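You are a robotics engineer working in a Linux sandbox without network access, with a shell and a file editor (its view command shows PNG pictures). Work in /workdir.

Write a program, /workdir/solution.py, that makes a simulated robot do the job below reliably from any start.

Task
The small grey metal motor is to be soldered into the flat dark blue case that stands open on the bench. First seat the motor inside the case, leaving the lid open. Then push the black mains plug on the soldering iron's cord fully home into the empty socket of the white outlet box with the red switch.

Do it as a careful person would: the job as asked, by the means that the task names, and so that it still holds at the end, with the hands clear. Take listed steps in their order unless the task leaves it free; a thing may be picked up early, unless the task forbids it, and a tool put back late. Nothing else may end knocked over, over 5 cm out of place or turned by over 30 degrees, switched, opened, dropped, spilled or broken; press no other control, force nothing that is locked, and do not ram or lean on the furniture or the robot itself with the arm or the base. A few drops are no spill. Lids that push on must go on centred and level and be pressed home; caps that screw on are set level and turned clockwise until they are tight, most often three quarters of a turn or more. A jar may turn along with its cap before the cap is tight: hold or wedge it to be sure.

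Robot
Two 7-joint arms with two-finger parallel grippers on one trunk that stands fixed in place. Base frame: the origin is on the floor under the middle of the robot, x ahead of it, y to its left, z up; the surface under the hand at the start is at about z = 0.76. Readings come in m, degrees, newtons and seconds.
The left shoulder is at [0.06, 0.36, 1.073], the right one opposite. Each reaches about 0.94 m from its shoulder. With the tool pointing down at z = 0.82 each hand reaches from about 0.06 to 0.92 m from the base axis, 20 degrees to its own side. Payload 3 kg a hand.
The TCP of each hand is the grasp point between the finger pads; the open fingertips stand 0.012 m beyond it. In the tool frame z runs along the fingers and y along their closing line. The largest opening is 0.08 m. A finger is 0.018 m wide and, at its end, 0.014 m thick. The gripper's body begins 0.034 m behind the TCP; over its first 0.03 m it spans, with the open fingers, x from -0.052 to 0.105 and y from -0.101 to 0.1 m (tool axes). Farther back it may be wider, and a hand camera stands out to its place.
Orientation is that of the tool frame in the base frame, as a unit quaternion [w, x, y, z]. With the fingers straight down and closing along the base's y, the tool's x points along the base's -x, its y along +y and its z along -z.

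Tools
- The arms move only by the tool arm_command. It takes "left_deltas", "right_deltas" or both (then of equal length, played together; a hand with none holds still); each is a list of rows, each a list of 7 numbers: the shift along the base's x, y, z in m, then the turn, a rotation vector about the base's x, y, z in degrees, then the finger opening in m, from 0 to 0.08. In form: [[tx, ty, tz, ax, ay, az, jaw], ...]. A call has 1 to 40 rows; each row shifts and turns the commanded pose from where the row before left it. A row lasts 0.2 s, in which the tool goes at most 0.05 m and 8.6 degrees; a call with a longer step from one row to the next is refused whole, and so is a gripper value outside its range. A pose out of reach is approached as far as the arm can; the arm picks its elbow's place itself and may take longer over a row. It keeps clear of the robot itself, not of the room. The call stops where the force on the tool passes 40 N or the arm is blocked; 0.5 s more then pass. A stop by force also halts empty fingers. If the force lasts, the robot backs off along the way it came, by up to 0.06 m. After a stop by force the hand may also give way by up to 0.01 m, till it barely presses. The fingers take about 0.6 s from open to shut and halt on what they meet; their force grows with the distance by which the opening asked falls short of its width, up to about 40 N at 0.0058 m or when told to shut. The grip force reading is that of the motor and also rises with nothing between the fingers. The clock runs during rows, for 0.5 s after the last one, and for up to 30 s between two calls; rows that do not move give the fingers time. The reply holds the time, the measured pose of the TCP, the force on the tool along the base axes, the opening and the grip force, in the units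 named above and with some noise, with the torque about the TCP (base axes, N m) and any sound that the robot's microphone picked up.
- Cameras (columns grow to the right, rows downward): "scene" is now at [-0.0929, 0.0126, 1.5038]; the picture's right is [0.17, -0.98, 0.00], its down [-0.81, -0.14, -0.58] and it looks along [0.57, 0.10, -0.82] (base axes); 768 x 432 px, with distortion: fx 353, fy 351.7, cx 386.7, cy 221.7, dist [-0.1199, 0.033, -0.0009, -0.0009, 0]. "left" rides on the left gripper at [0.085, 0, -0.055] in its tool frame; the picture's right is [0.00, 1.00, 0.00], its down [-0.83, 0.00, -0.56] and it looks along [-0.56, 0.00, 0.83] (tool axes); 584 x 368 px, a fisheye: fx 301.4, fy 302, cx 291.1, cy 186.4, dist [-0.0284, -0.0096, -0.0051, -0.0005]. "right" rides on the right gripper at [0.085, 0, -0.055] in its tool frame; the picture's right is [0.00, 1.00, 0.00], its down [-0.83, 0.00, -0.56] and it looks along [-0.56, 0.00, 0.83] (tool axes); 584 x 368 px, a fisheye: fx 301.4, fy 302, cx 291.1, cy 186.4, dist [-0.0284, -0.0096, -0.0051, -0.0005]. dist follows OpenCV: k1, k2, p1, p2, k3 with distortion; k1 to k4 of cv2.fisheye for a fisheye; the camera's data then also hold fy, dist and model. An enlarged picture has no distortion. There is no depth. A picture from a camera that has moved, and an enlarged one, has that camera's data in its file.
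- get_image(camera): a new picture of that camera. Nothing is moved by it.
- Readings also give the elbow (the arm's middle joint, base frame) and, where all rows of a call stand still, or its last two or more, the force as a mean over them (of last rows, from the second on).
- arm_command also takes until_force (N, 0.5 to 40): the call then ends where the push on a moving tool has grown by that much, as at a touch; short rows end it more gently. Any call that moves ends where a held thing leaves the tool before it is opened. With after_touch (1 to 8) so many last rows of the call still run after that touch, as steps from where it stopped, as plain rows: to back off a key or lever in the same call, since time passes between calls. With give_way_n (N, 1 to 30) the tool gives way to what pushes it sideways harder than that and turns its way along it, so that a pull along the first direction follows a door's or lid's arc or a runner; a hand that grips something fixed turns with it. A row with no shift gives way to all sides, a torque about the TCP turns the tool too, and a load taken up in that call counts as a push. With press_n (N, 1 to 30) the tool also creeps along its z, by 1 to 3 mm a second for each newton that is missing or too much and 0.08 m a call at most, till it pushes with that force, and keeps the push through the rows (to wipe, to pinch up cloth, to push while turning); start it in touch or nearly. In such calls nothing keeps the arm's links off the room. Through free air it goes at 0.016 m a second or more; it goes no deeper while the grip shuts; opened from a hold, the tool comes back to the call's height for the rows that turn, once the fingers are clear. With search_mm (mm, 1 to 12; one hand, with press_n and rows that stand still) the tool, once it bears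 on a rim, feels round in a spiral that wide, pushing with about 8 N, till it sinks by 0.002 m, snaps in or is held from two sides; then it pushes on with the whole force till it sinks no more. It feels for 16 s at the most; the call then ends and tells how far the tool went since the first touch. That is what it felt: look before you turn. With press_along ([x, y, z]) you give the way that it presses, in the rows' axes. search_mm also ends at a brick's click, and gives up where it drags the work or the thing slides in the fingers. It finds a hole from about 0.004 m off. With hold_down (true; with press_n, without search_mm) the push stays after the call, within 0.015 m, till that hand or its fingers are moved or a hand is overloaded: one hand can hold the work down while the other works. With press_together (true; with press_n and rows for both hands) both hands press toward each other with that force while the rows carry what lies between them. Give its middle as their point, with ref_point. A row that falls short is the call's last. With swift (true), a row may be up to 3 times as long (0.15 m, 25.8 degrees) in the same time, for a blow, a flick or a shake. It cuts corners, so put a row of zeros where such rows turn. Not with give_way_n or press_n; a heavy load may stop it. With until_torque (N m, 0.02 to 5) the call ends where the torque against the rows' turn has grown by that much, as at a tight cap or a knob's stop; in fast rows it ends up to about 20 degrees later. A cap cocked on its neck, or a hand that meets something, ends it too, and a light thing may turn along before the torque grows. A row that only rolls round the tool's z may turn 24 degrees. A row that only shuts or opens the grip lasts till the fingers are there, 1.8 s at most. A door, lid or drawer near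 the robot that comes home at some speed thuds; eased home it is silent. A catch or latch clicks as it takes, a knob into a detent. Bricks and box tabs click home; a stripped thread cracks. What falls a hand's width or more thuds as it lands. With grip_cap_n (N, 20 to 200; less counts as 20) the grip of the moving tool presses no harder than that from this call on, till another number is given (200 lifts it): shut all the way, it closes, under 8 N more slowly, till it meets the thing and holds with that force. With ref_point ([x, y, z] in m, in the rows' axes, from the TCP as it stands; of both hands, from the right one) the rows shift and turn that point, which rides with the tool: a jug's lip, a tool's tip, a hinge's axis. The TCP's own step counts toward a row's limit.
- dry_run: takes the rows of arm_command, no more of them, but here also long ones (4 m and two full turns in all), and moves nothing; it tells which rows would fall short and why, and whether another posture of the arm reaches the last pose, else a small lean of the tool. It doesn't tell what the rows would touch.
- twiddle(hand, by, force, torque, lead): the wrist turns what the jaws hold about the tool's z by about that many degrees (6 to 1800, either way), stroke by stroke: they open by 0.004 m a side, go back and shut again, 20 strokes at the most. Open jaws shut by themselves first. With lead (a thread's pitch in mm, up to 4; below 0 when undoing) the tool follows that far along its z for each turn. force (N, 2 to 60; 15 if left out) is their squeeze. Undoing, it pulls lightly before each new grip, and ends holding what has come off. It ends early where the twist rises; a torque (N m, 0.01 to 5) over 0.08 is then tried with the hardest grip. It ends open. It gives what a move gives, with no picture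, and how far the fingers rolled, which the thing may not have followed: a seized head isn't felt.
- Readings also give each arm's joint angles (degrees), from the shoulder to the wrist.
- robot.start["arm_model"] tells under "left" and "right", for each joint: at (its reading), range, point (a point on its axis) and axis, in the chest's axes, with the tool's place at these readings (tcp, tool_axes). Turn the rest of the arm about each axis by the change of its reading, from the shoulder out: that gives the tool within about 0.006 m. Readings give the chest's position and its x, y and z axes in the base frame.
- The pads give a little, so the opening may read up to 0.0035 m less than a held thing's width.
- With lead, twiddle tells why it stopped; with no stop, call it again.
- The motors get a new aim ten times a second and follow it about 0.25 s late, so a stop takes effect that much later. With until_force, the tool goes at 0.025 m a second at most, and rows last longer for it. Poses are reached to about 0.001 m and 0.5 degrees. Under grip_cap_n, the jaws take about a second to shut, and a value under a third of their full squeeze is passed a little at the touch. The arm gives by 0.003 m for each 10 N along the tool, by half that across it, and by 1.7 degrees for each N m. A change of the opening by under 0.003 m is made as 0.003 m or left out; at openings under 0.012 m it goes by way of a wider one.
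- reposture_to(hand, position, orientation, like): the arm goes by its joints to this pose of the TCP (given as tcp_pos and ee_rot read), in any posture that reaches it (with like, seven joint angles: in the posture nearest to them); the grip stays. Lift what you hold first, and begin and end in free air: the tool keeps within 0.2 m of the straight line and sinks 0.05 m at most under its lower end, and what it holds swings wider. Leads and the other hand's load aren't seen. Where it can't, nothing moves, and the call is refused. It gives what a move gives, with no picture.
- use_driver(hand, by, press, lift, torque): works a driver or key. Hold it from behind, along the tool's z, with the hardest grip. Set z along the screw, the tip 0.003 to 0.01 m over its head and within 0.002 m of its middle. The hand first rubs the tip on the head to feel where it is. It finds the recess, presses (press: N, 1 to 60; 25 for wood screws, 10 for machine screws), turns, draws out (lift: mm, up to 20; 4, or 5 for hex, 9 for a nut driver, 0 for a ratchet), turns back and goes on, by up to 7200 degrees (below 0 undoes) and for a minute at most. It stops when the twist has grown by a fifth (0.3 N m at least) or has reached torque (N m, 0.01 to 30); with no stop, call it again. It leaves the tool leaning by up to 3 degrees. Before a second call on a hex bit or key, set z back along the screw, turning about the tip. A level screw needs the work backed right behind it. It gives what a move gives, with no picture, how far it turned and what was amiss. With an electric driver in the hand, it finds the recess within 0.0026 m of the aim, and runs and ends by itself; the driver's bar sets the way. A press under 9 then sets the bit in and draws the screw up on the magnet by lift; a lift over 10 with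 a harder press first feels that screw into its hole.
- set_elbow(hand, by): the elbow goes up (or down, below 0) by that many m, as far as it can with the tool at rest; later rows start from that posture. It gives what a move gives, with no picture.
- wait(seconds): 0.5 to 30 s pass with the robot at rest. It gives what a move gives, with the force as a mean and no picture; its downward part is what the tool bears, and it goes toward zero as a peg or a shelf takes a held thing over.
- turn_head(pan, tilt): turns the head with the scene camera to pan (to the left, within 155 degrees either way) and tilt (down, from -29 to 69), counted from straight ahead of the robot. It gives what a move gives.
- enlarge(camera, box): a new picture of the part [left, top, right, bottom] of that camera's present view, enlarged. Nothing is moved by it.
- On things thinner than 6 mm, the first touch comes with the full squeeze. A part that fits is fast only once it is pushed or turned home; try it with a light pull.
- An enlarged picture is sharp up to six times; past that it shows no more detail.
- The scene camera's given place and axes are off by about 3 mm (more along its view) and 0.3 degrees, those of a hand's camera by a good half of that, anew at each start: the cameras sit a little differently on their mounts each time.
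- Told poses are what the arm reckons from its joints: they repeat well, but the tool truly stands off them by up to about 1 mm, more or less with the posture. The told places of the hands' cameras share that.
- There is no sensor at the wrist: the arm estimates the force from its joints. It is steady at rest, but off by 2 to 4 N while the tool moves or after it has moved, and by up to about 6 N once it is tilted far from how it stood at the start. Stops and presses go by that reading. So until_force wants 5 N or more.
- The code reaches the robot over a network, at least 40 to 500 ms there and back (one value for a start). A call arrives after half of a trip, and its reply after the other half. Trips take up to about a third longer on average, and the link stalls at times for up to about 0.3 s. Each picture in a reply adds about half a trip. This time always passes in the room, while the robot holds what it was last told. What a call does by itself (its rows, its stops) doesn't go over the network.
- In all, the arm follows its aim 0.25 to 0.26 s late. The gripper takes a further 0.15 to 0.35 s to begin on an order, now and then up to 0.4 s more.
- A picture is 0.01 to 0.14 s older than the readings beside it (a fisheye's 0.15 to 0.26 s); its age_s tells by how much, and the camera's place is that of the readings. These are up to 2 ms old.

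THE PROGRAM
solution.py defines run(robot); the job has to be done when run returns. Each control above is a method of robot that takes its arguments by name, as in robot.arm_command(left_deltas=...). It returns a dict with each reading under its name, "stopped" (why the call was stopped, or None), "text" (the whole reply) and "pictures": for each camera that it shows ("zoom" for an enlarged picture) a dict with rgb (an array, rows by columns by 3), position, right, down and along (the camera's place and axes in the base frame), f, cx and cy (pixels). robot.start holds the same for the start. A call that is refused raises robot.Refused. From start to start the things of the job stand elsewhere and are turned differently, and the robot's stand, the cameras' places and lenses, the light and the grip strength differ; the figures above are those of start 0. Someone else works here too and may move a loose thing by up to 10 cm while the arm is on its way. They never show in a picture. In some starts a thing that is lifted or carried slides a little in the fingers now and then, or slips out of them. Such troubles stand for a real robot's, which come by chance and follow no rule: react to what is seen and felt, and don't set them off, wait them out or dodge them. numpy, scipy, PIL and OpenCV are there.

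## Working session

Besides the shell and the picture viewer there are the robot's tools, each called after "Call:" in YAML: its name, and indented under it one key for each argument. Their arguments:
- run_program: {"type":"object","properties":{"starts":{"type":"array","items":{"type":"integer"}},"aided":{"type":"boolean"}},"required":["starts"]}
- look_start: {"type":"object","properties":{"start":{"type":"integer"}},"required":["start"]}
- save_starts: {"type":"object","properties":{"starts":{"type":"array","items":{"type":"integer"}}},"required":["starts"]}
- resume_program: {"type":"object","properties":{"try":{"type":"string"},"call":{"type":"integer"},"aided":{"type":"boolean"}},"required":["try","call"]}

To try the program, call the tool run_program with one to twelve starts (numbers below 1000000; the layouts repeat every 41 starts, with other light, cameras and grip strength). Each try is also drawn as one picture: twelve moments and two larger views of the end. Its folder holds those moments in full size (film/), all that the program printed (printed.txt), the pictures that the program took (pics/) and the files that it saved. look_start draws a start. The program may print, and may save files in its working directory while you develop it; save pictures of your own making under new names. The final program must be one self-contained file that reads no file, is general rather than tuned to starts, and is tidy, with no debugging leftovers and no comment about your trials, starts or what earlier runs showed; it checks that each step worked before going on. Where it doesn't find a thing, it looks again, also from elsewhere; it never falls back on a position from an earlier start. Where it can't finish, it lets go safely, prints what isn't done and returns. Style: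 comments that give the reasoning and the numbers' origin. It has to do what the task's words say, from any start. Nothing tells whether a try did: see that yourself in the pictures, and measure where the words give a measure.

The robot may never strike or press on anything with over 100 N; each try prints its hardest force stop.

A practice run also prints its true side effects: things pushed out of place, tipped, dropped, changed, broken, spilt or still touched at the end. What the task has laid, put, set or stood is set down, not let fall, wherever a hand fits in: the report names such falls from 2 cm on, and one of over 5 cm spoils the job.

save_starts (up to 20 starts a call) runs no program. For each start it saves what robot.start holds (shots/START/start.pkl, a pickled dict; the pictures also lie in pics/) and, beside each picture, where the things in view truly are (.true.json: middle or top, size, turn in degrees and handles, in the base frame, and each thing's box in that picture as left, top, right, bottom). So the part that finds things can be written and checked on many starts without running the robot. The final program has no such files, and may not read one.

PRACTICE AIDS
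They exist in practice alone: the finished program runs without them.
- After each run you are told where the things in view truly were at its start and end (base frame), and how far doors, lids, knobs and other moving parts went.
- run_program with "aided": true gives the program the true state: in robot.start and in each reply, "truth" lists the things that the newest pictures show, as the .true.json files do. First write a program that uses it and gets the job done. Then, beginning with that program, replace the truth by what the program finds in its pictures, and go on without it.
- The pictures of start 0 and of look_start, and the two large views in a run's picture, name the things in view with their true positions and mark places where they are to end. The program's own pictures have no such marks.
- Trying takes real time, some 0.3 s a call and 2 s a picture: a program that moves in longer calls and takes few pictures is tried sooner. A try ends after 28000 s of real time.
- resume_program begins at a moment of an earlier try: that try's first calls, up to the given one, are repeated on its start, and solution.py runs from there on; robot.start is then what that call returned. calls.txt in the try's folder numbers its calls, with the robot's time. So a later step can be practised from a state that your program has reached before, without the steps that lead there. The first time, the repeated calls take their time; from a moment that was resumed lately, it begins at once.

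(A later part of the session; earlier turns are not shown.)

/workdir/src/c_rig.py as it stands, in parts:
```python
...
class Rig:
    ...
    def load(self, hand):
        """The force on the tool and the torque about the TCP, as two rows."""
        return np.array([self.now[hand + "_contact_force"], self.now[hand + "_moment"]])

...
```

```bash
cd /workdir && sed -n 1,290p src/f_steps.py
```

```text
# ----------------------------------------------------------------- the job

class Job:
    def __init__(self, robot):
        self.rig = Rig(robot)
        self.seen = Scene(self.rig)
        self.failed_grasps = []
        self.carried = None     # the boxes round what a hand holds in the air
        self.motor_laid = self.plug_pushed = False

    # ---- getting about

    def transit(self, hand, goal):
        """A route over everything on the bench. The hand turns with the fingers
        straight down, where it reaches equally far at every heading."""
        model, start = self.rig.models[hand], self.rig.pose(hand)
        if apart(goal, start) < 0.08 and start[2] > HOVER - 0.01:
            return list(np.linspace(start, goal, 5))
        over = [model.drawn_in(upright(raised(end, HOVER + 0.03))) for end in (start, goal)]
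        return [start, raised(start, HOVER), *over, goal]

    def go(self, hand, goal):
        """Take the empty hand to a pose in free air; by its joints if a straight
        way is out of the wrist's range."""
        if apart(self.rig.pose(hand), goal) < 0.01:
            return
        self.rig.jaw[hand] = 0.08
        route = self.transit(hand, goal)
        if self.rig.can_follow(hand, route[1:]):
            self.rig.move(hand, route[1:] + [goal], speed=0.24)
        else:
            self.rig.move(hand, [self.rig.models[hand].drawn_in(raised(route[0], HOVER + 0.1))])
            self.rig.swing(hand, goal)

    def rest(self, hand):
        """Out of the other arm's way and out of the head's view."""
        self.go(hand, np.array([0.36, 0.56 * SIDE[hand], 1.08, 115 * SIDE[hand], -20, 0]))

    def survey(self):
        """Look at the bench from the head and from both sides. What isn't found
        is looked for again from further forward and from further back."""
        if self.seen.socket is None:
            for hand in SIDE:
                self.rest(hand)
            self.seen.find_socket()
        x, y = self.seen.socket[:2]
        for back, aside in ((0.28, 0.21), (0.17, 0.17), (0.44, 0.24)):
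            for hand, side in SIDE.items():
                pose = np.array([x - back, y + aside * side, 1.05, 90 * side, 0, 0])
                self.go(hand, self.rig.models[hand].drawn_in(pose))
            missing = self.seen.survey(plug_wanted=self.motor_laid)
            if not missing:
                return
        raise Setback(f"the {missing} isn't to be seen")

    def withdraw(self, hand):
        """Let go, opening only so far as to be free, and leave the bench."""
        rig = self.rig
        rig.unload(hand)
        if rig.jaw[hand] == 0:
            rig.grip(hand, rig.gap(hand) + 0.013)
        self.carried = None
        pose, model = rig.pose(hand), rig.models[hand]
        if pose[2] < CARRY - 0.005:
            _, free, out = way_out(pose, hand_boxes(rig.jaw[hand]), self.seen.obstacles(), self.seen.case)
            if model.overreach(shifted(pose, out)) > 0:
                free, out = UP * 0.03, UP * 0.09
            free, out = shifted(pose, free), shifted(pose, out)
            rig.move(hand, [free, out, model.drawn_in(raised(out, HOVER))], speed=0.08)

    def set_down(self, hand, heading, pitch):
        """Lower what the hand holds onto a free part of the bench near by: where
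        the hand has room, and the thing room to topple and be taken again."""
        rig, pose, model = self.rig, self.rig.pose(hand), self.rig.models[hand]
        boxes, obstacles = np.r_[hand_boxes(0.05), self.carried], self.seen.obstacles()

        def merit(spot):
            room = min(hand_room(raised(spot, BENCH + z), boxes, obstacles) for z in (0.025, 0.06, 0.1))
            around = np.linalg.norm(obstacles[:, :2] - spot[:2], axis=1).min()
            return 10 * min(room, CLEAR) + min(around, 0.09) - 0.25 * np.linalg.norm((spot - pose)[:2])

        spots = [model.drawn_in(np.r_[pose[0] + dx, pose[1] + dy, BENCH + 0.01, heading, pitch, 0])
                 for dx, dy in itertools.product(np.arange(-0.21, 0.22, 0.03), repeat=2)]
        spot = max((spot for spot in spots if 0.33 < spot[0] < self.seen.socket[0] - 0.1), key=merit)
        over = [model.drawn_in(raised(end, CARRY)) for end in (pose, spot)]
        rig.move(hand, [shifted(pose, UP * 0.02), *over, raised(spot, BENCH + 0.06)], speed=0.1)
        rig.move(hand, [spot], speed=0.02, touch=6)
        self.withdraw(hand)

    def let_go(self):
        """Leave nothing in the hands, and the hands in free air."""
        for hand in SIDE:
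            if self.rig.jaw[hand] == 0:
                self.rig.nudge(hand, np.zeros(6))       # fingers that lost hold shut meanwhile
                if self.carried is not None and self.rig.gap(hand) > 0.012:
                    self.rig.unload(hand)
                    self.set_down(hand, *self.rig.pose(hand)[3:5])
        for hand in SIDE:
            self.withdraw(hand)

    # ---- choosing a grasp

    def choose(self, plans, obstacles):
        """The cheapest plan that the model and the robot can both follow."""
        plans, passed = sorted(plans, key=lambda plan: plan.cost)[:600], []
        while plans or passed:
            if passed and (not plans or passed[0].cost <= plans[0].cost + 0.15):
                plan = passed.pop(0)
                if self.rig.can_follow(plan.hand, [pose for leg in plan.legs for pose in leg.route[1:]]):
                    return plan
                continue
            hand = plans[0].hand
            batch = [plan for plan in plans if plan.hand == hand][:20]
            plans = [plan for plan in plans if not any(plan is taken for taken in batch)]
            passed = sorted(passed + self.rehearse(batch, obstacles), key=lambda plan: plan.cost)
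        return None

    def rehearse(self, batch, obstacles):
        """Those of one hand's plans that pass on the model, at their full cost."""
        hand = batch[0].hand
        joints = self.rig.joints(hand)
        for i in range(len(batch[0].legs)):
            legs = [plan.legs[i] for plan in batch]
            joints, rooms = try_routes(self.rig.models[hand], joints, [leg.route for leg in legs],
                                       [leg.boxes for leg in legs], obstacles)
            fits = rooms > legs[0].least
            batch = [plan._replace(cost=plan.cost + 0.3 * tightness(room - legs[0].least))
                     for plan, room, fit in zip(batch, rooms, fits) if fit]
            joints = joints[fits]
            if not batch:
                break
        return batch

    def pick_plans(self, hand, grasp, cost, openings, obstacles):
        """Plans up to the lift for one grasp: over to it, and down and up."""
        for opening in openings:
            boxes = hand_boxes(opening)
            if self.rig.models[hand].overreach(grasp) > 0 or hand_room(grasp, boxes, obstacles) < CLOSE:
                continue
            room, free, out = way_out(grasp, boxes, obstacles, self.seen.case)
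            if room < CLOSE:
                continue
            extra = tightness(room) + 15 * (openings[0] - opening)
            extra += sum(0.5 for failed in self.failed_grasps if np.abs(wrap(failed - grasp)[3:5]).max() < 8)
            for wound in windings(grasp, hand):
                near, back = shifted(wound, free), shifted(wound, out)
                there = self.transit(hand, raised(back, HOVER))
                legs = [Leg(there, hand_boxes(0.08), CLEAR),
                        Leg([there[-1], back, near, wound, near, back], boxes, CLOSE)]
                yield Plan(cost + extra + 0.3 * min(apart(there[0], there[-1]), 0.4), hand, opening, legs, wound)

    def fetch(self, thing, make_plan, width, load):
        """Go over the thing, plan anew from a close look, and take it; it may be
        moved until the last moment. Returns the plan with the rest of the way."""
        rig, looked_with = self.rig, None
        for _ in range(5):
            plan = make_plan()
            if plan is None:
                raise Setback(f"found no way to take the {thing}")
            hand, (hover, back, near) = plan.hand, plan.legs[1].route[:3]
            if hand == looked_with and apart(rig.pose(hand), hover) < 0.05:
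                break
            self.rest("left" if hand == "right" else "right")
            rig.jaw[hand] = 0.08
            rig.move(hand, plan.legs[0].route[1:] + [hover], speed=0.24)
            self.seen.look_closely(hand, thing)
            looked_with = hand
        else:
            raise Setback(f"no way to take the {thing} holds up to a close look")
        rig.jaw[hand] = plan.opening
        rig.move(hand, [hover, hover, back, back], speed=0.12)
        rig.move(hand, [near, near], speed=0.08)
        self.seen.confirm(hand, thing, "case")
        self.failed_grasps.append(plan.grasp)       # until it is known to hold
        if rig.move(hand, [plan.grasp], speed=0.025, touch=10) and (rig.pose(hand) - plan.grasp)[2] > 0.004:
            raise Setback(f"the fingers met something above the {thing}")
        if not width[0] < rig.grip(hand, 0.0) < width[1]:
            raise Setback(f"the fingers didn't close on the {thing} as they should")
        self.failed_grasps.pop()
        self.carried = load
        rig.move(hand, [near, back], speed=0.08)
        return plan

    # ---- the motor

    def motor_places(self, obstacles):
        """Hand poses that lay the motor down near the middle of the case, as
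        (cost, pose, the two shifts out). The hand is far wider than the case, so
        its long side must run along the lid, and it leans away from it."""
        places, boxes = [], hand_boxes(0.036)
        for heading, pitch, x in itertools.product((0, -25, 25, 180, 155, 205), MOTOR_PITCHES, (0.002, 0.008, 0.013)):
            spot = on_case(self.seen.case, np.array([x, 0, CASE_FLOOR + pad_lift(pitch)]) + MOTOR_AHEAD * level(heading))
            pose = np.r_[spot, self.seen.case[2] + heading, pitch, 0]
            if hand_room(pose, boxes, obstacles) > 0.004:
                room, free, out = way_out(pose, boxes, obstacles, self.seen.case)
                if room > 0.004:
                    places.append((1.5 * tightness(room) + 15 * x + 0.1 * (heading % 180 != 0), pose, free, out))
        return places

    def motor_carries(self, plan, places):
        """The plan, carried on to each of the places."""
        model, boxes, start = self.rig.models[plan.hand], hand_boxes(0.036), plan.legs[1].route[-1]
        for cost, place, free, out in places:
            # A motor that is let go askew drops at one end: 4 mm at 15 degrees.
            askew = abs(place[4] - plan.grasp[4])
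            if askew > 16 or model.overreach(place) > 0:
                continue
            for wound in windings(shifted(place, UP * 0.012 * np.sin(np.radians(askew))), plan.hand):
                above, lifted = raised(shifted(wound, out), CARRY), raised(start, CARRY)
                turned = np.r_[lifted[:3], wound[3], 0, 0]
                way = [start, lifted, model.drawn_in(upright(lifted)), model.drawn_in((turned + above) / 2), above]
                legs = [Leg(way, np.r_[boxes, MOTOR_LOAD], CLEAR),
                        Leg([above, shifted(wound, out), shifted(wound, free), wound], boxes, CLOSE)]
                yield plan._replace(cost=plan.cost + cost + 0.02 * askew + 0.001 * abs(wound[3] - start[3]),
                                    legs=plan.legs + legs)

    def motor_plan(self):
        """Across the motor's body if there is room, else by its ends. The plug
        and the cord come to no harm if brushed, so they are given up last. If no
        grasp suits the case, the motor is first moved to a freer place."""
        motor = self.seen.motor
        for soft in (("plug", "cord"), ("plug",), ()):
            obstacles, picks = self.seen.obstacles(*soft), []
            for hand, aside, pitch in itertools.product(SIDE, (0, 180, 90, 270), MOTOR_PITCHES):
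                by_ends = aside % 180 != 0
                spot = motor[:3] + UP * (pad_lift(pitch) - MOTOR_RADIUS)
                spot += level(motor[3]) * MOTOR_SHAFT / 2 if by_ends else level(motor[3] + aside) * MOTOR_AHEAD
                cost = 0.3 + 0.9 * by_ends + 0.004 * abs(pitch) - 0.5 * SIDE[hand] * motor[1]
                picks += self.pick_plans(hand, np.r_[spot, motor[3] + aside, pitch, 0], cost,
                                         (0.046,) if by_ends else (0.04, 0.03), obstacles)
            places = self.motor_places(obstacles)
            plan = self.choose([plan for pick in picks for plan in self.motor_carries(pick, places)], obstacles)
            if plan:
                return plan
        return self.choose([pick._replace(aside=pick.grasp[3:5]) for pick in picks], obstacles)

    def seat_motor(self):
        rig = self.rig
        # One that fell into the case is laid anew, but counts if it can't be taken.
        self.motor_laid = self.seen.motor_in_case()
        plan = self.fetch("motor", self.motor_plan, (0.017, 0.036), MOTOR_LOAD)
        self.motor_laid = False
        if plan.aside is not None:
            return self.set_down(plan.hand, *plan.aside)
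        hand, (_, out, near, place) = plan.hand, plan.legs[3].route
        for route, speed in ((plan.legs[2].route[1:], 0.15), ([out, (out + near) / 2], 0.08), ([near], 0.08)):
            rig.move(hand, route + route[-1:], speed)
            self.seen.confirm(hand, "case")
        # Aimed 2 mm into the floor, so that the motor is surely down. Resting
        # on the case's rim, it would stop 12 mm short.
        rig.move(hand, [shifted(place, UP * -0.002)], speed=0.02, touch=6)
        if rig.gap(hand) < 0.015 or (rig.pose(hand) - place)[2] > 0.01:
            raise Setback("the motor didn't come down on the case's floor")
        rig.grip(hand, rig.gap(hand) + 0.012)
        self.carried, self.motor_laid = None, True
        rig.move(hand, [near, out, raised(out, HOVER)], speed=0.08)

    # ---- the way of the plug

    def at_outlet(self, place):
        """A point given from the middle of the socket's face, x away from the robot."""
        return self.seen.socket[:3] + turn("z", self.seen.socket[3]) @ place

    def pose_for(self, held, tips, tilt=0.0):
        """The hand pose that brings the pins' tips to a place at the outlet, the
        plug being tilted by so much (pins forward)."""
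        pose = np.r_[0, 0, 0, self.seen.socket[3] - held.yaw, held.pitch + tilt, 0]
        pose[:3] = self.at_outlet(np.array(tips)) - tool_axes(pose) @ held.tips
        return pose

    def least_pitch(self, hand, held, slack=0.0):
        """The least pitch at which the hand, swung about the pads, would reach
        the plug in the socket. Past 56 degrees the reach grows no more."""
        seated = self.pose_for(held, (0, 0, -PIN_LENGTH))
        pitches = [pitch for pitch in range(10, 57)
                   if self.rig.models[hand].overreach(np.r_[seated[:4], pitch, 0]) < slack]
        return min(pitches, default=None)

    def swing_arc(self, held, wanted, y):
        """The poses that swing the plug between the pads by pushing its pins
        against the plate's front edge: an arc about the tips, which stay 9 mm
        under the plate's top. It goes 25 degrees at most before the next look."""
        pitch = np.clip(held.pitch + 35, wanted - 14, wanted - 4)
        first = pitch - held.pitch
        last = max(first - 25, pitch - wanted) - 3      # pads and arm give by 3 degrees
        edge = np.array([-PLATE_HALF - PIN_RADIUS, y, -0.009])
        return [self.pose_for(held, edge - [0.005, 0, 0], first)] + [
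            self.pose_for(swung(held, pitch - tilt), edge + [0.0005, 0, 0], tilt) for tilt in np.linspace(first, last, 4)]

    def outlet_way(self, hand, joints, held, wanted):
```

```bash
cd /workdir && sed -n 290,560p src/f_steps.py; ls runs/017_start12 | head -100 | tr '\n' ' '; cp -r src /workdir/dev/src_bak1
```

```text
    def outlet_way(self, hand, joints, held, wanted):
        """The poses at the outlet: waiting where the hand's camera looks down on
        the holes, swinging the plug to the wanted pitch, and coming in low over
        the plate, whose edge then holds the cord back. They are shifted aside or
        up if the lid is in the way; None if that isn't enough."""
        ready, ways = swung(held, wanted), []
        for y, x, z, before in ((0, -0.068, 0.045, (-0.05, 0, 0.004)), (0.028, -0.068, 0.045, (-0.045, 0.025, 0.004)),
                                (-0.028, -0.068, 0.045, (-0.045, -0.025, 0.004)), (0, -0.06, 0.08, (-0.01, 0, 0.025))):
            waiting = np.r_[self.at_outlet(np.array([x, y, z])), self.seen.socket[3], wanted, 0]
            arc, last = [waiting] * 5, waiting
            if held.pitch < wanted:
                arc, last = self.swing_arc(held, wanted, y), self.swing_arc(swung(held, wanted - 8), wanted, y)[0]
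            inward = [self.pose_for(ready, tips) for tips in (before, (0, 0, 0.004), (0, 0, -0.011))]
            ways.append(OutletWay(waiting, arc, inward[0], [waiting, arc[0], last, waiting, *inward]))
        rooms = try_routes(self.rig.models[hand], joints, [way.route for way in ways],
                           [hand_boxes(PLUG[1])] * len(ways), lid_skin(self.seen.case))[1]
        return ways[np.argmax(np.minimum(rooms, 0.012))] if rooms.max() > 0 else None

    def plug_carries(self, plan, ending):
        """The plan, carried on to the socket. The plug goes round the case the
        way its cord came, so that the cord isn't drawn across the lid."""
        model, case, boxes = self.rig.models[plan.hand], self.seen.case, hand_boxes(PLUG[1])
        start, waiting = plan.legs[1].route[-1], ending.waiting
        ends = np.array([start[:2], waiting[:2]]) - case[:2]
        angles = np.linspace(self.seen.cord_bearing(start), bearing(ends[1]), 6)[1:5]
        radii = np.maximum(np.linspace(*np.linalg.norm(ends, axis=1), 6)[1:5], 0.2 if angles[0] > 170 else 0.12)
        round_case = case[:2] + level(angles[:, None])[:, :2] * radii[:, None]
        for extra in (0, 0.06):
            lifted = raised(start, CARRY + extra)
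            way = [start, lifted, model.drawn_in(upright(lifted))]
            for spot, turned, pitched in zip(round_case, (0.3, 0.7, 1, 1), (0, 0, 0.4, 0.8)):
                heading = start[3] + turned * (waiting[3] - start[3])
                way.append(model.drawn_in(np.r_[spot, lifted[2], heading, pitched * waiting[4], 0]))
            way.append(raised(waiting, lifted[2]))
            legs = [Leg(way, np.r_[boxes, PLUG_LOAD], CLEAR), Leg([way[-1], *ending.route], boxes, 0.001)]
            yield plan._replace(cost=plan.cost + 3 * extra + 0.001 * abs(start[3]), legs=plan.legs + legs)

    def plug_plan(self):
        """The fingers close along the line of the pins, on the plug's rear half,
        which adds to the reach. Best is the hand on the cord's side: the cord
        then leaves the socket towards the robot and stays from under the plug."""
        plug, plans, obstacles = self.seen.plug, [], self.seen.obstacles("motor")
        for hand in SIDE:
            body = np.array([0.008, 0, -0.003])         # the plug's middle from the pads
            if (self.least_pitch(hand, held_as(body + TIPS, 0)) or 90) > 36:
                body = np.array([0.013, 0, -0.004])
            least = self.least_pitch(hand, held_as(body + TIPS, 0))
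            if least is None:
                continue
            there = self.pose_for(held_as(body + TIPS, least), (-0.06, 0, 0.03))
            posture = self.rig.models[hand].posture(there, SIDE[hand])
            for pitch in (*range(-30, least - 4, 5), least + 2, least + 4, *range(least + 10, 62, 7)):
                swing, picks = max(0, least - pitch), []
                cost = 0.01 * least + (0.15 + (swing / 50) ** 2 if swing else 0.01 * abs(pitch - least - 4))
                for flip, extra in ((0, 0), (180, 3.0 if self.seen.cord_loops() else 0.8)):
                    axes = plug_axes(plug) @ turn("z", flip)
                    grasp = pose_of(plug[:3] - axes @ body, axes @ tool_axes(np.r_[0, 0, 0, 0, pitch, 0.0]))
                    if abs(grasp[5]) < 25 and -40 < grasp[4] < 60 and grasp[2] > BENCH + pad_lift(grasp[4]):
                        picks += self.pick_plans(hand, grasp, cost + extra, (0.05, 0.043), obstacles)
                wanted = least + 4 if swing else pitch
                ending = picks and self.outlet_way(hand, posture, held_as(body + TIPS, pitch), wanted)
                if ending:
                    plans += [plan for pick in picks for plan in self.plug_carries(pick, ending)]
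        return self.choose(plans, obstacles) or self.choose(list(self.righting_plans(obstacles)), obstacles)

    def righting_plans(self, obstacles):
        """Plans that only move a fallen or hemmed-in plug to a free place, and
        turn its pins downward by pitching the hand. One that lies on its side is
        taken by its front and back, above the cord."""
        plug, axes = self.seen.plug, plug_axes(self.seen.plug)
        on_side = abs(axes[2, 1]) > 0.6
        for hand, aside, pitch in itertools.product(SIDE, (-90, 90), MOTOR_PITCHES):
            spot = plug[:3] + UP * (pad_lift(pitch) + 0.003 if on_side else 0.004)
            grasp = np.r_[spot, bearing(axes[:, 0 if on_side else 1]) + aside, pitch, 0]
            top = tool_axes(grasp).T @ axes[:, 2]
            tilt, release = min((np.arccos(tool_axes(np.r_[0, 0, 0, 0, p, 0.0])[2] @ top), p) for p in range(-30, 56, 5))
            for plan in self.pick_plans(hand, grasp, tilt + 0.005 * abs(pitch), (0.056, 0.046), obstacles):
                yield plan._replace(aside=(plan.grasp[3], release))

    # ---- plugging in

    def straighten_plug(self, hand):
        """Swing the plug until the socket is in reach; returns how it is held and
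        the way on. In the lightest grip it turns at about 7 N on the pins."""
        rig = self.rig
        for _ in range(7):
            held = self.seen.held_plug(hand)
            least = self.least_pitch(hand, held, 0.0012)
            way = least and self.outlet_way(hand, rig.joints(hand), held, held.pitch if held.pitch >= least else least + 5)
            if not way:
                break
            if held.pitch >= least:
                return held, way
            rig.grip(hand, 0.0, 20)
            rig.move(hand, [raised(way.arc[0], rig.pose(hand)[2])], speed=0.05)
            rig.settle(hand, way.arc[0])
            rig.move(hand, way.arc[1:], speed=0.008, touch=22)
            rig.move(hand, [shifted(rig.pose(hand), -0.008 * level(way.waiting[3]))], speed=0.04)
            rig.grip(hand, 0.0)
            rig.move(hand, [way.waiting, way.waiting], speed=0.05)
        raise Setback("the plug can't be brought to an angle that reaches the socket")

    def enter_socket(self, hand, held):
        """Lower the pins into the holes. What is least sure is the plug's tilt in
        the fingers, so further tries go forward and back. Returns the load that
        the arm reads in free air, or None if the pins found no hole."""
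        rig = self.rig
        for dx in (0, 0.0015, -0.0015, 0.003, -0.003):
            level_with = self.pose_for(held, (dx, 0, 0))
            rig.settle(hand, shifted(level_with, UP * 0.004))
            rest_load = rig.load(hand)
            rig.move(hand, [shifted(level_with, UP * -0.010)], speed=0.01, touch=12)
            self.note("enter", hand, dx, level_with[2] - rig.pose(hand)[2])
            if level_with[2] - rig.pose(hand)[2] > 0.003:
                return rest_load
            rig.move(hand, [shifted(rig.pose(hand), UP * 0.005)], speed=0.04)
        return None

    def push(self, hand, held, rest_load):
        """Press down with up to 33 N: the task names 25, and the robot stops at 40.
        The stretched arm gives about 1 mm a newton downward but is over ten
        times stiffer along its length; pressing swings it outward and pitches
        the hand, which would wedge the pins. So the hand turns with whatever
        twists the pins, and at the full force it also rocks a little."""
        rig = self.rig
        outward = unit((rig.pose(hand)[:3] - rig.models[hand].points[1]) * [1, 1, 0])
        rocking = [-1.0, -1.0, 2.0, 1.5, -1.5]
        for _ in range(25):
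            pose, (force, torque) = rig.pose(hand), rig.load(hand) - rest_load
            self.note("push", hand, force, torque)
            if not rocking or (rig.snapped and force[2] > 15):
                break
            pins = pose[:3] + tool_axes(pose) @ held.tips + UP * PIN_LENGTH / 2
            spin = np.clip(1.7 * (torque - np.cross(pins - tool_point(pose), force)), -1, 1) * [0.5, 1, 0]
            step = np.clip((33 - force[2]) / 3500, 0.0015, 0.005)
            if force[2] > 31:
                spin[1], step = -rocking.pop(0), 0.0
            shift = np.cross(np.radians(spin), pose[:3] - pins) - UP * step
            shift += outward * (np.clip(force @ outward, -15, 15) / 25000 - 0.1 * step)
            rig.nudge(hand, np.r_[shift, 0, -spin[1], spin[0]])
        rig.unload(hand)

    def press_home(self, hand, held, rest_load):
        """Push until the plug snaps in. One that jams is let go of: it then
        stands up in the holes by itself, and is taken anew."""
        rig = self.rig
        for _ in range(3):
            self.push(hand, held, rest_load)
            self.note("pushed", hand, rig.snapped)
            if rig.snapped:
                return True
            rig.grip(hand, PLUG[1] + 0.006)
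            depth = self.seen.plug_depth(hand)
            held = self.best_hold(hand)
            rig.settle(hand, self.pose_for(held, (0, 0, -depth)))
            rig.grip(hand, 0.0)
        return depth > PIN_LENGTH - 0.0015

    def best_hold(self, hand):
        """The hold nearest to the plug's middle that reaches the socket."""
        for behind in (0.003, 0.008, 0.013):
            tips = np.array([behind, 0, -0.004]) + TIPS
            least = self.least_pitch(hand, held_as(tips, 0))
            if least is not None and least < 40:
                break
        return held_as(tips, max((least or 52) + 4, min(self.rig.pose(hand)[4], 45)))

    def plug_in(self):
        rig = self.rig
        self.plug_pushed = False
        plan = self.fetch("plug", self.plug_plan, (0.031, 0.0368), PLUG_LOAD)
        if plan.aside is not None:
            return self.set_down(plan.hand, *plan.aside)
        hand, waiting = plan.hand, plan.legs[3].route[1]
        rig.move(hand, plan.legs[2].route[1:] + plan.legs[2].route[-1:], speed=0.15)
        self.seen.confirm(hand, "case")
        self.failed_grasps.append(plan.grasp)       # should there be another try
        for _ in range(3):
            rig.move(hand, [raised(waiting, rig.pose(hand)[2]), waiting, waiting], speed=0.06)
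            held, way = self.straighten_plug(hand)
            rig.move(hand, [way.before, self.pose_for(held, (0, 0, 0.004))], speed=0.04)
            rig.snapped, waiting = False, way.waiting
            rest_load = self.enter_socket(hand, held)
            if rest_load is not None:
                self.carried = None
                self.plug_pushed = self.press_home(hand, held, rest_load)
                if self.plug_pushed:
                    return self.withdraw(hand)
                # The cord may lie under the plug: out, and in again.
                self.carried = PLUG_LOAD
                rig.move(hand, [shifted(rig.pose(hand), UP * 0.025)], speed=0.02)
        raise Setback("the plug didn't go home")

    # ---- the lid

    def open_lid(self):
        """The lid turns at the lightest touch, even the cord's. Shut fingers come
        in under its free edge and take it back along its arc."""
        rig, case, plans = self.rig, self.seen.case, []

        def under_edge(angle, out, heading):
            """The lower the lid, the more the fingers point at its hinge."""
            spot = on_lid(np.r_[case[:3], angle], np.array([CASE[0] / 2 - 0.003 + out, 0, -0.0125]))
            lean = np.clip(80 - angle, 0, 50) * -np.cos(np.radians(heading - case[2]))
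            return np.r_[spot, heading, max(lean, -30), 0]

        for hand, aside in itertools.product(SIDE, (180, 0)):
            for pose in windings(np.r_[0, 0, 0, case[2] + aside, 0, 0], hand):
                arc = [under_edge(angle, 0, pose[3]) for angle in np.linspace(case[3] - 3, LID_OPEN + 2, 6)]
                before, after = under_edge(case[3] - 3, 0.03, pose[3]), under_edge(LID_OPEN - 8, 0.05, pose[3])
                there = self.transit(hand, raised(before, HOVER))
                legs = [Leg(there, hand_boxes(0), CLEAR), Leg([there[-1], before, *arc, after], hand_boxes(0), CLOSE)]
                plans.append(Plan(0.3 * (aside == 0) + apart(there[0], there[-1]), hand, 0.0, legs, None))
        plan = self.choose(plans, self.seen.obstacles("plug", lid=False))
        if plan is None:
            raise Setback("found no way to the lid")
        hand, (_, before, *arc, after) = plan.hand, plan.legs[1].route
        self.rest("left" if hand == "right" else "right")
        rig.jaw[hand] = 0.0
        rig.move(hand, plan.legs[0].route[1:] + [before], speed=0.15)
        rig.move(hand, arc, speed=0.02, touch=8)
        rig.move(hand, [shifted(rig.pose(hand), 0.01 * level(case[2])), after], speed=0.05)

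    # ---- the whole

    def undone(self):
        """The steps that the last survey shows are left, with what is amiss."""
        seen = self.seen
        steps = [(seen.case[3] > LID_OPEN - 6, self.open_lid, "the lid isn't fully open"),
                 (self.motor_laid and seen.motor_in_case(), self.seat_motor, "the motor isn't seated in the case"),
                 (self.plug_pushed and seen.plug_in_socket(), self.plug_in, "the plug isn't home in the socket")]
        return [(step, what) for done, step, what in steps if not done]

    def work(self):
        """Each round looks at the bench and takes the first step that is left."""
        amiss, tries = ["the things weren't found"], Counter()
        for _ in range(20):
            try:
                self.let_go()
                self.survey()
                left = self.undone()
                amiss = [what for _, what in left]
                steps = [step for step, _ in left if step != self.open_lid or tries[step] < 2]
                if not steps or tries[steps[0]] >= 8:
                    break
                tries[steps[0]] += 1
                steps[0]()
            except Setback as setback:
                print(f"Setback: {setback}")
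        print("Not done: " + "; ".join(amiss) if amiss else "Done.")

    def note(self, *a):
        pass


calls.txt film film.png log.txt p001_first_scene_full.jpg p001_first_scene_full.pkl p002_area_scene.jpg p002_area_scene.pkl p003_socket_scene.jpg p003_socket_scene.pkl p004_survey_scene_full.jpg p004_survey_scene_full.pkl p005_survey_left_full.jpg p005_survey_left_full.pkl p006_survey_right_full.jpg p006_survey_right_full.pkl p007_area_scene.jpg p007_area_scene.pkl p008_motor_scene.jpg p008_motor_scene.pkl p009_motor_left.jpg p009_motor_left.pkl p010_motor_right.jpg p010_motor_right.pkl p011_plug_scene.jpg p011_plug_scene.pkl p012_plug_left.jpg p012_plug_left.pkl p013_plug_right.jpg p013_plug_right.pkl p014_closemotor_left_full.jpg p014_closemotor_left_full.pkl p015_closemotor_left.jpg p015_closemotor_left.pkl p016_confirmmotor_left_full.jpg p016_confirmmotor_left_full.pkl p017_confirmcase_left_full.jpg p017_confirmcase_left_full.pkl p018_confirmcase_left_full.jpg p018_confirmcase_left_full.pkl p019_confirmcase_left_full.jpg p019_confirmcase_left_full.pkl p020_survey_scene_full.jpg p020_survey_scene_full.pkl p021_survey_left_full.jpg p021_survey_left_full.pkl p022_survey_right_full.jpg p022_survey_right_full.pkl p023_area_scene.jpg p023_area_scene.pkl p024_motor_scene.jpg p024_motor_scene.pkl p025_motor_left.jpg p025_motor_left.pkl p026_motor_right.jpg p026_motor_right.pkl p027_plug_scene.jpg p027_plug_scene.pkl p028_plug_left.jpg p028_plug_left.pkl p029_plug_right.jpg p029_plug_right.pkl p030_closeplug_left_full.jpg p030_closeplug_left_full.pkl p031_closeplug_left.jpg p031_closeplug_left.pkl p032_confirmplug_left_full.jpg p032_confirmplug_left_full.pkl p033_survey_scene_full.jpg p033_survey_scene_full.pkl p034_survey_left_full.jpg p034_survey_left_full.pkl p035_survey_right_full.jpg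 p035_survey_right_full.pkl p036_area_scene.jpg p036_area_scene.pkl p037_motor_scene.jpg p037_motor_scene.pkl p038_motor_left.jpg p038_motor_left.pkl p039_motor_right.jpg p039_motor_right.pkl p040_plug_scene.jpg p040_plug_scene.pkl p041_plug_left.jpg p041_plug_left.pkl p042_plug_right.jpg p042_plug_right.pkl p043_closeplug_left_full.jpg p043_closeplug_left_full.pkl p044_closeplug_left.jpg p044_closeplug_left.pkl p045_confirmplug_left_full.jpg p045_confirmplug_left_full.pkl p046_survey_scene_full.jpg p046_survey_scene_full.pkl p047_survey_left_full.jpg p047_survey_left_full.pkl p048_survey_right_full.jpg p048_survey_right_full.pkl 
```

```bash
cd /workdir && cat dev/sheet.py dev/ortho.py && python3 - <<'E'
import cv2,numpy as np
rows=[]
for r in ('017_start12','017_start9','017_start21'):
    ims=[cv2.imread(f'runs/{r}/p00{n}_survey_{c}_full.jpg') for n,c in ((4,'scene'),(5,'left'),(6,'right'))]
    ims=[cv2.resize(i,(int(i.shape[1]*368/i.shape[0]),368)) for i in ims]
    rows.append(np.hstack(ims))
cv2.imwrite('/tmp/a.png',np.vstack(rows))
E
```

```text
import sys,cv2,numpy as np,glob
out=sys.argv[1]; cols=int(sys.argv[2]); S=int(sys.argv[3]); fs=sys.argv[4:]
ims=[]
for f in fs:
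    im=cv2.imread(f); k=S/max(im.shape[:2]); im=cv2.resize(im,None,fx=k,fy=k,interpolation=cv2.INTER_AREA)
    ims.append(im)
H=max(i.shape[0] for i in ims)
o=[]
for f,im in zip(fs,ims):
    c=np.zeros((H,S,3),np.uint8); c[:im.shape[0],:im.shape[1]]=im[:,:S]
    cv2.putText(c,'/'.join(f.split('/')[1:])[-30:-4],(4,16),0,.5,(0,255,0),1); o.append(c)
while len(o)%cols: o.append(np.zeros_like(o[0]))
cv2.imwrite(out,np.vstack([np.hstack(o[i:i+cols]) for i in range(0,len(o),cols)]))
import sys; sys.path.insert(0,'dev')
from base import *
import json
def truth(s):
    T={}
    for c in ['scene','left','right']:
        for t in json.load(open(f'shots/{s}/pics/000_{c}.true.json'))['things']: T.setdefault(t['name'],t)
    return T
if __name__=='__main__':
  ims=[]
  for s in range(30):
    d=pickle.load(open(f'shots/{s}/start.pkl','rb')); T=truth(s); so=T['socket']['centre']
    X,Y=np.meshgrid(so[0]+.06-np.arange(330)*.0015,so[1]+.32-np.arange(380)*.0015,indexing='ij')
    c=d['pictures']['left']
    uv=project(c,np.c_[X.ravel(),Y.ravel(),np.full(X.size,.77)]).astype(np.float32).reshape(*X.shape,2)
    im=cv2.remap(c['rgb'][...,::-1],uv[...,0],uv[...,1],cv2.INTER_CUBIC)
    cv2.putText(im,f"{s} cord {(T['soldering iron plug']['yaw']-90+180)%360-180:.0f}",(5,20),0,0.6,(0,255,0),2); ims.append(im)
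  cv2.imwrite('pics/a.png',np.vstack([np.hstack(ims[i:i+6]) for i in range(0,30,6)]))
```

View /tmp/a.png

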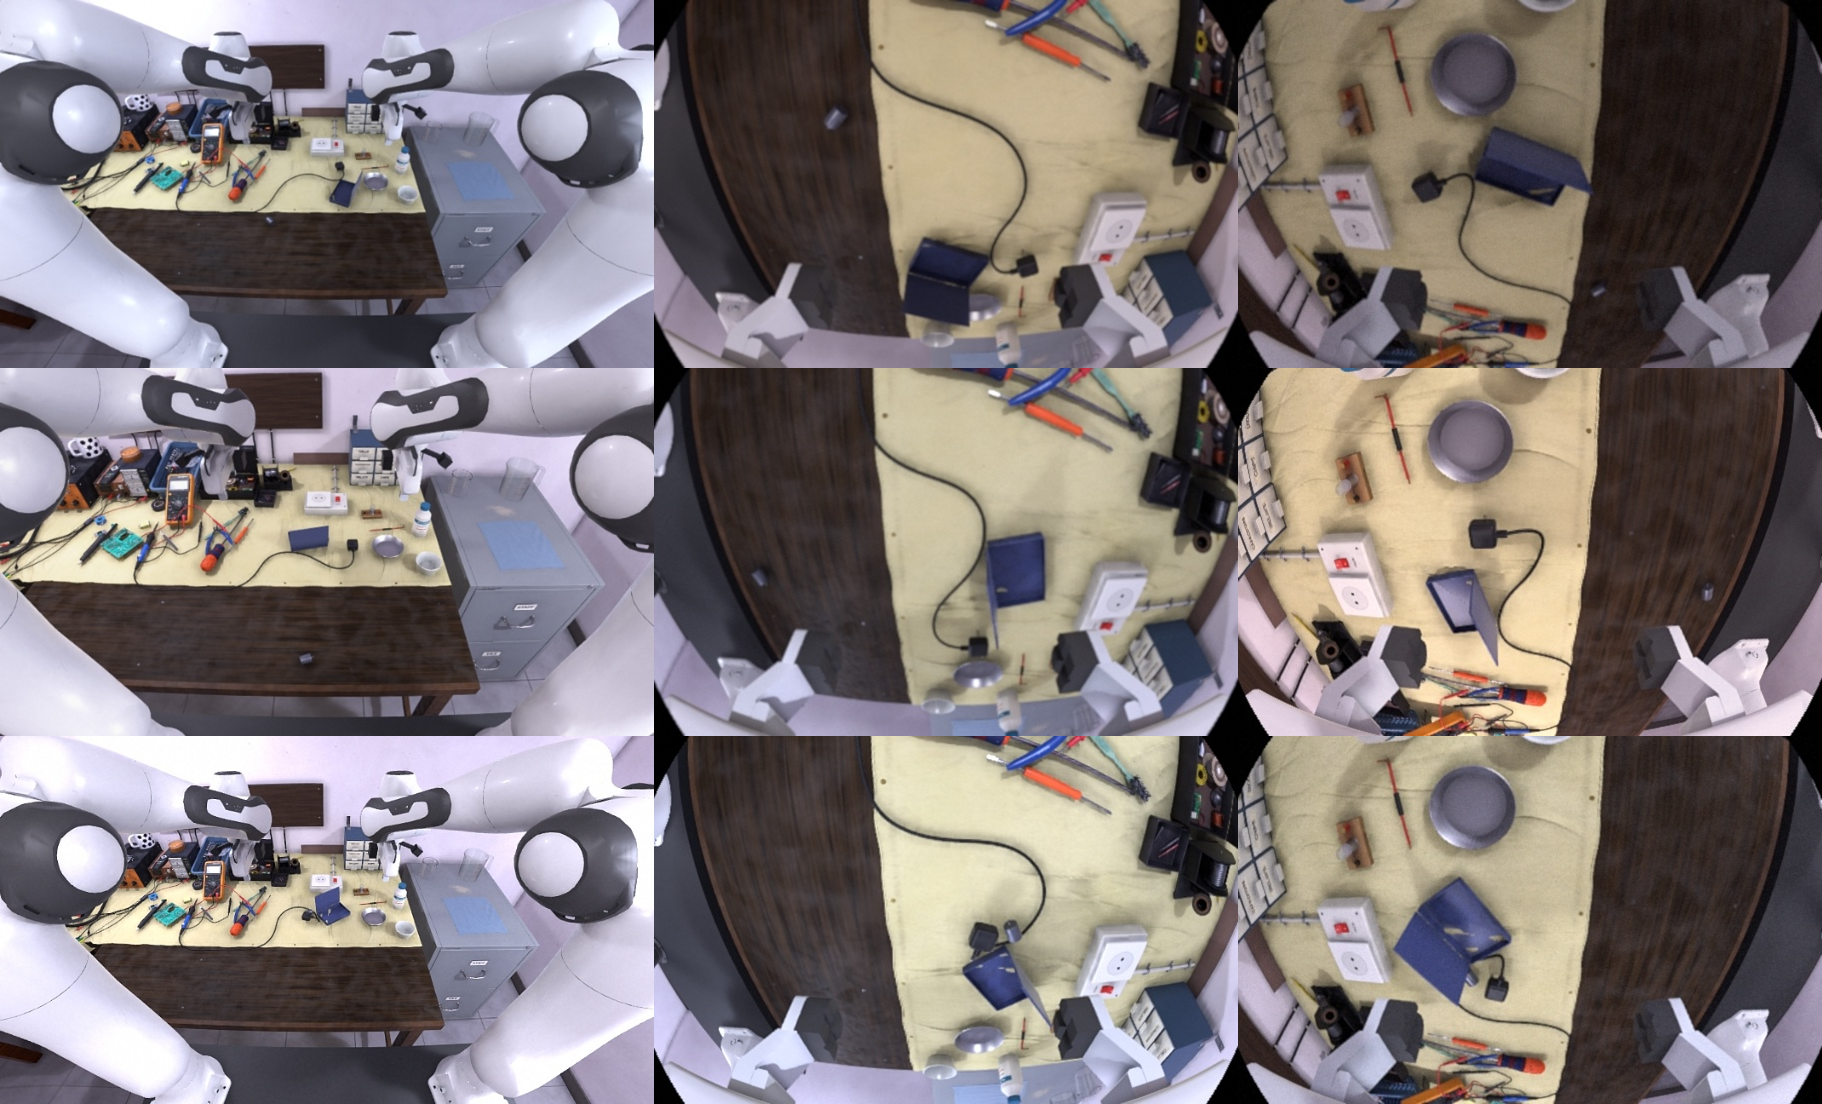

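```bash
cd /workdir && python3 dev/sheet.py /tmp/a.png 7 260 $(for s in 1 4 8 15 21 23; do ls runs/017_start$s/p0{08,09,10,11,12,13,15}*.jpg; done); python3 - <<'E'
import pickle,glob
for f in sorted(glob.glob('/workdir/runs/017_start8/*.pkl')):
    d=pickle.load(open(f,'rb')); print(f.split('/')[-1],d['rgb'].shape,round(d['f']),d.get('model'),d.get('age_s'))
print([k for k in d])
E
```

```text
p001_first_scene_full.pkl (432, 768, 3) 345 radial 0.036
p002_area_scene.pkl (435, 768, 3) 570 None 0.022
p003_socket_scene.pkl (435, 768, 3) 1839 None 0.032
p004_survey_scene_full.pkl (432, 768, 3) 345 radial 0.029
p005_survey_left_full.pkl (368, 584, 3) 301 fisheye 0.177
p006_survey_right_full.pkl (368, 584, 3) 301 fisheye 0.226
p007_area_scene.pkl (435, 768, 3) 630 None 0.034
p008_motor_scene.pkl (435, 768, 3) 1843 None 0.043
p009_motor_left.pkl (584, 584, 3) 1706 None 0.158
p010_motor_right.pkl (584, 584, 3) 1887 None 0.25
p011_plug_scene.pkl (435, 768, 3) 1858 None 0.035
p012_plug_left.pkl (584, 584, 3) 1997 None 0.183
p013_plug_right.pkl (584, 584, 3) 2004 None 0.219
p014_closemotor_left_full.pkl (368, 584, 3) 301 fisheye 0.171
p015_closemotor_left.pkl (584, 584, 3) 772 None 0.181
p016_confirmmotor_left_full.pkl (368, 584, 3) 301 fisheye 0.186
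p017_confirmcase_left_full.pkl (368, 584, 3) 301 fisheye 0.174
p018_confirmcase_left_full.pkl (368, 584, 3) 301 fisheye 0.18
p019_confirmcase_left_full.pkl (368, 584, 3) 301 fisheye 0.159
p020_survey_scene_full.pkl (432, 768, 3) 345 radial 0.019
p021_survey_left_full.pkl (368, 584, 3) 301 fisheye 0.181
p022_survey_right_full.pkl (368, 584, 3) 301 fisheye 0.239
p023_area_scene.pkl (435, 768, 3) 630 None 0.047
p024_motor_scene.pkl (435, 768, 3) 1860 None 0.024
p025_motor_left.pkl (584, 584, 3) 2032 None 0.182
p026_motor_right.pkl (584, 584, 3) 1923 None 0.231
p027_plug_scene.pkl (435, 768, 3) 1858 None 0.049
p028_plug_left.pkl (584, 584, 3) 2004 None 0.164
p029_plug_right.pkl (584, 584, 3) 1976 None 0.232
p030_closeplug_left_full.pkl (368, 584, 3) 301 fisheye 0.163
p031_closeplug_left.pkl (584, 584, 3) 925 None 0.172
p032_confirmplug_left_full.pkl (368, 584, 3) 301 fisheye 0.169
p033_confirmcase_left_full.pkl (368, 584, 3) 301 fisheye 0.188
p034_held_left_full.pkl (368, 584, 3) 301 fisheye 0.186
p035_held_left.pkl (584, 584, 3) 595 None 0.162
p036_holes_left.pkl (584, 584, 3) 1137 None 0.172
p037_side_right_full.pkl (368, 584, 3) 301 fisheye 0.231
p038_side_right.pkl (584, 584, 3) 1585 None 0.241
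['position', 'right', 'down', 'along', 'f', 'cx', 'cy', 'age_s', 'rgb', 'truth', 'poses', 'gaps', 'joints', 'jaw']
```

View /tmp/a.png

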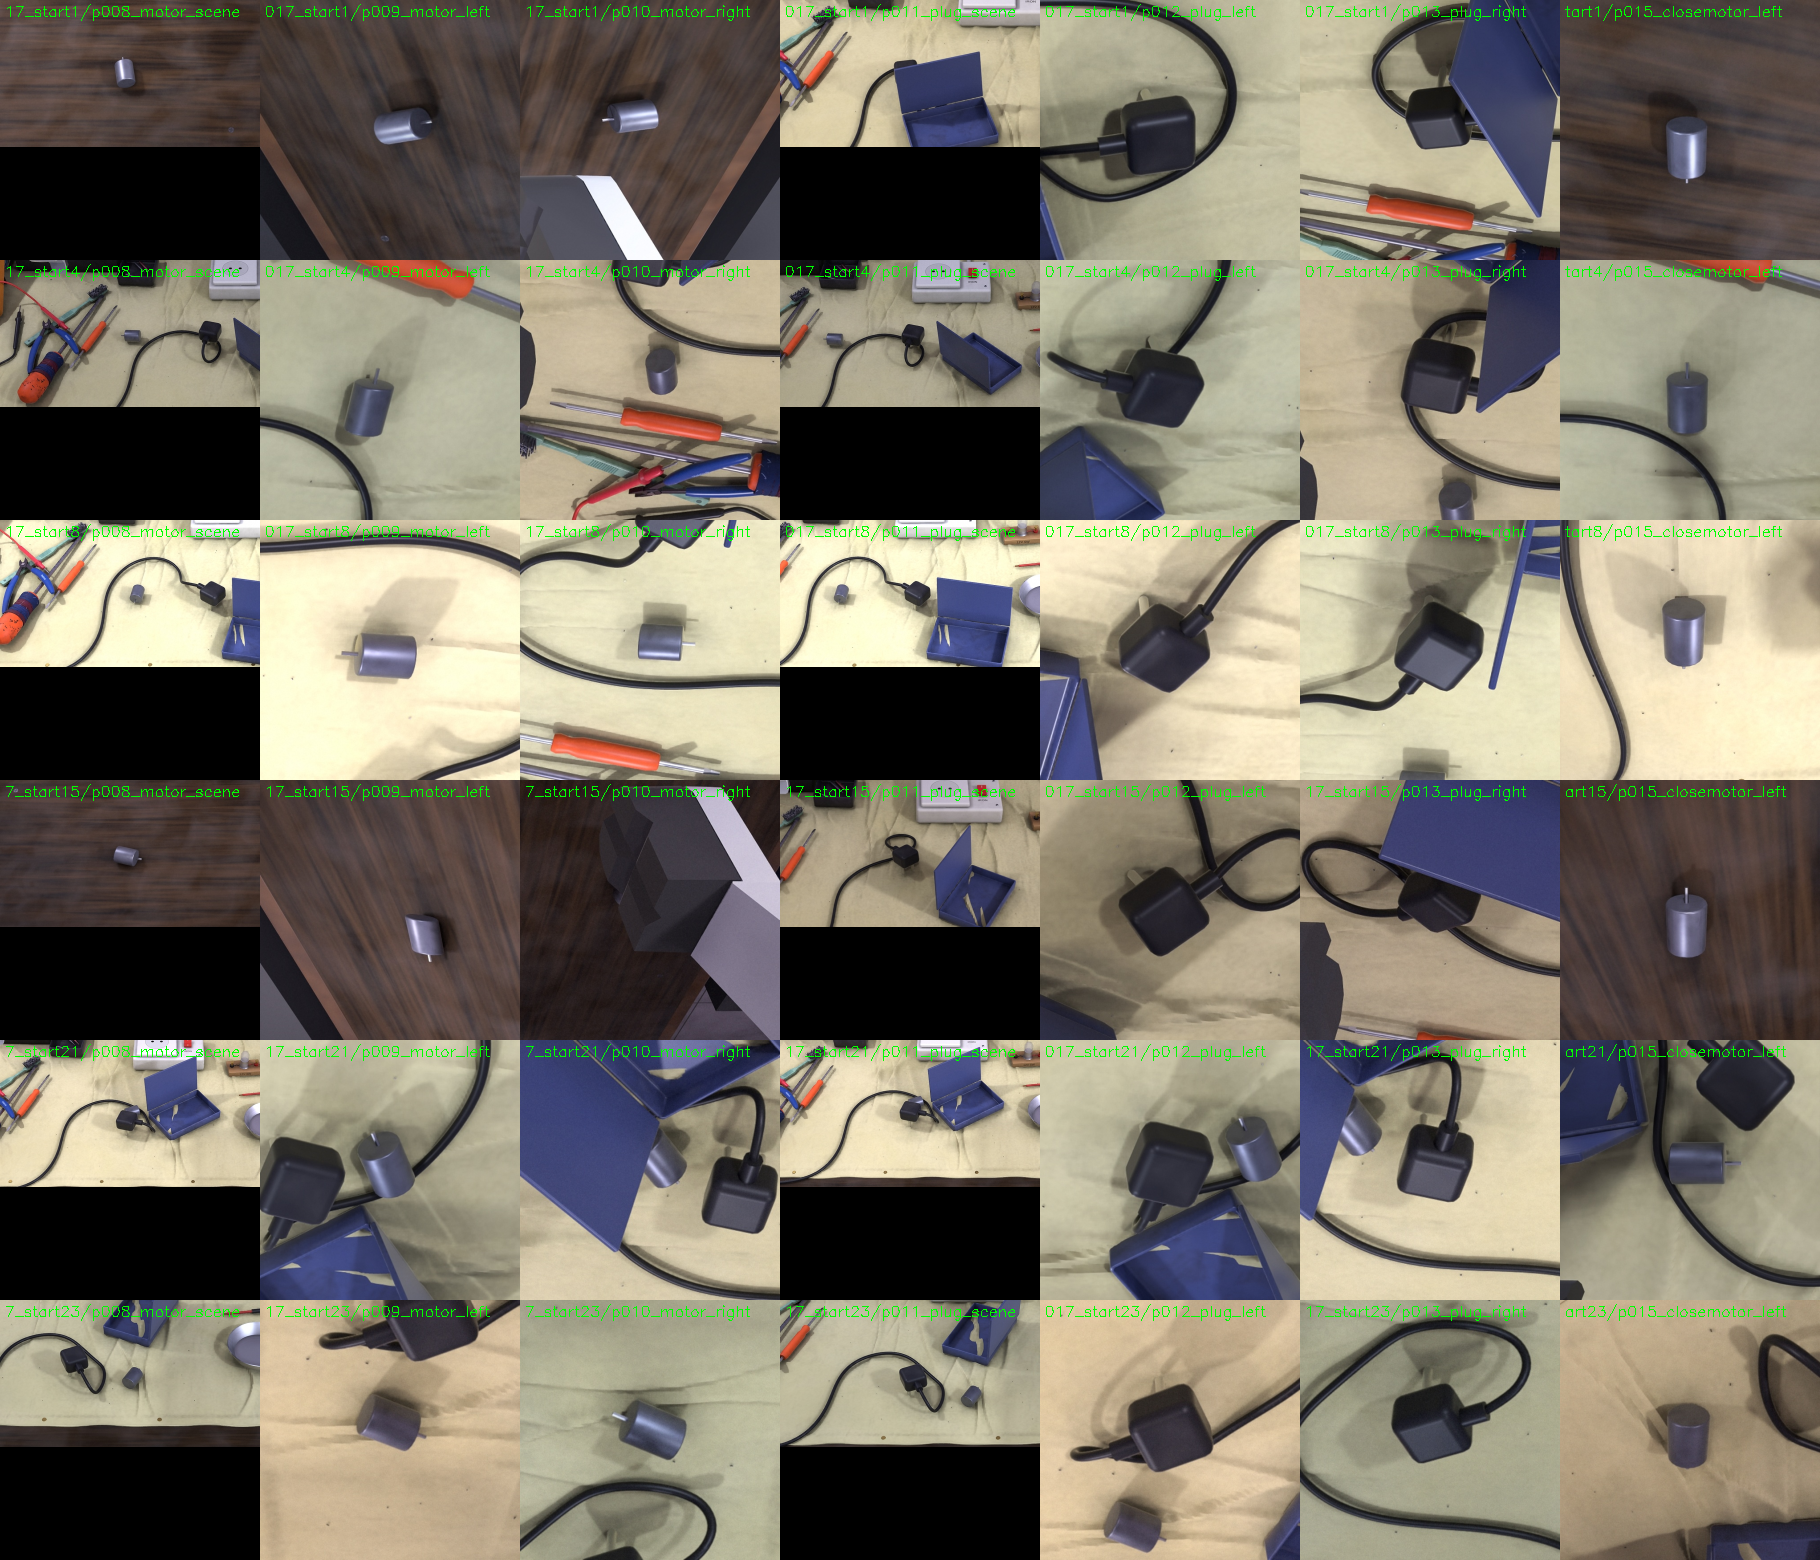

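```bash
cd /workdir && ls runs/01[47]*/*held*.jpg | grep -v full | wc -l; python3 dev/sheet.py /tmp/a.png 6 310 $(ls runs/017*/*held*.jpg | grep -v full | head -18) 
```

```text
17
```

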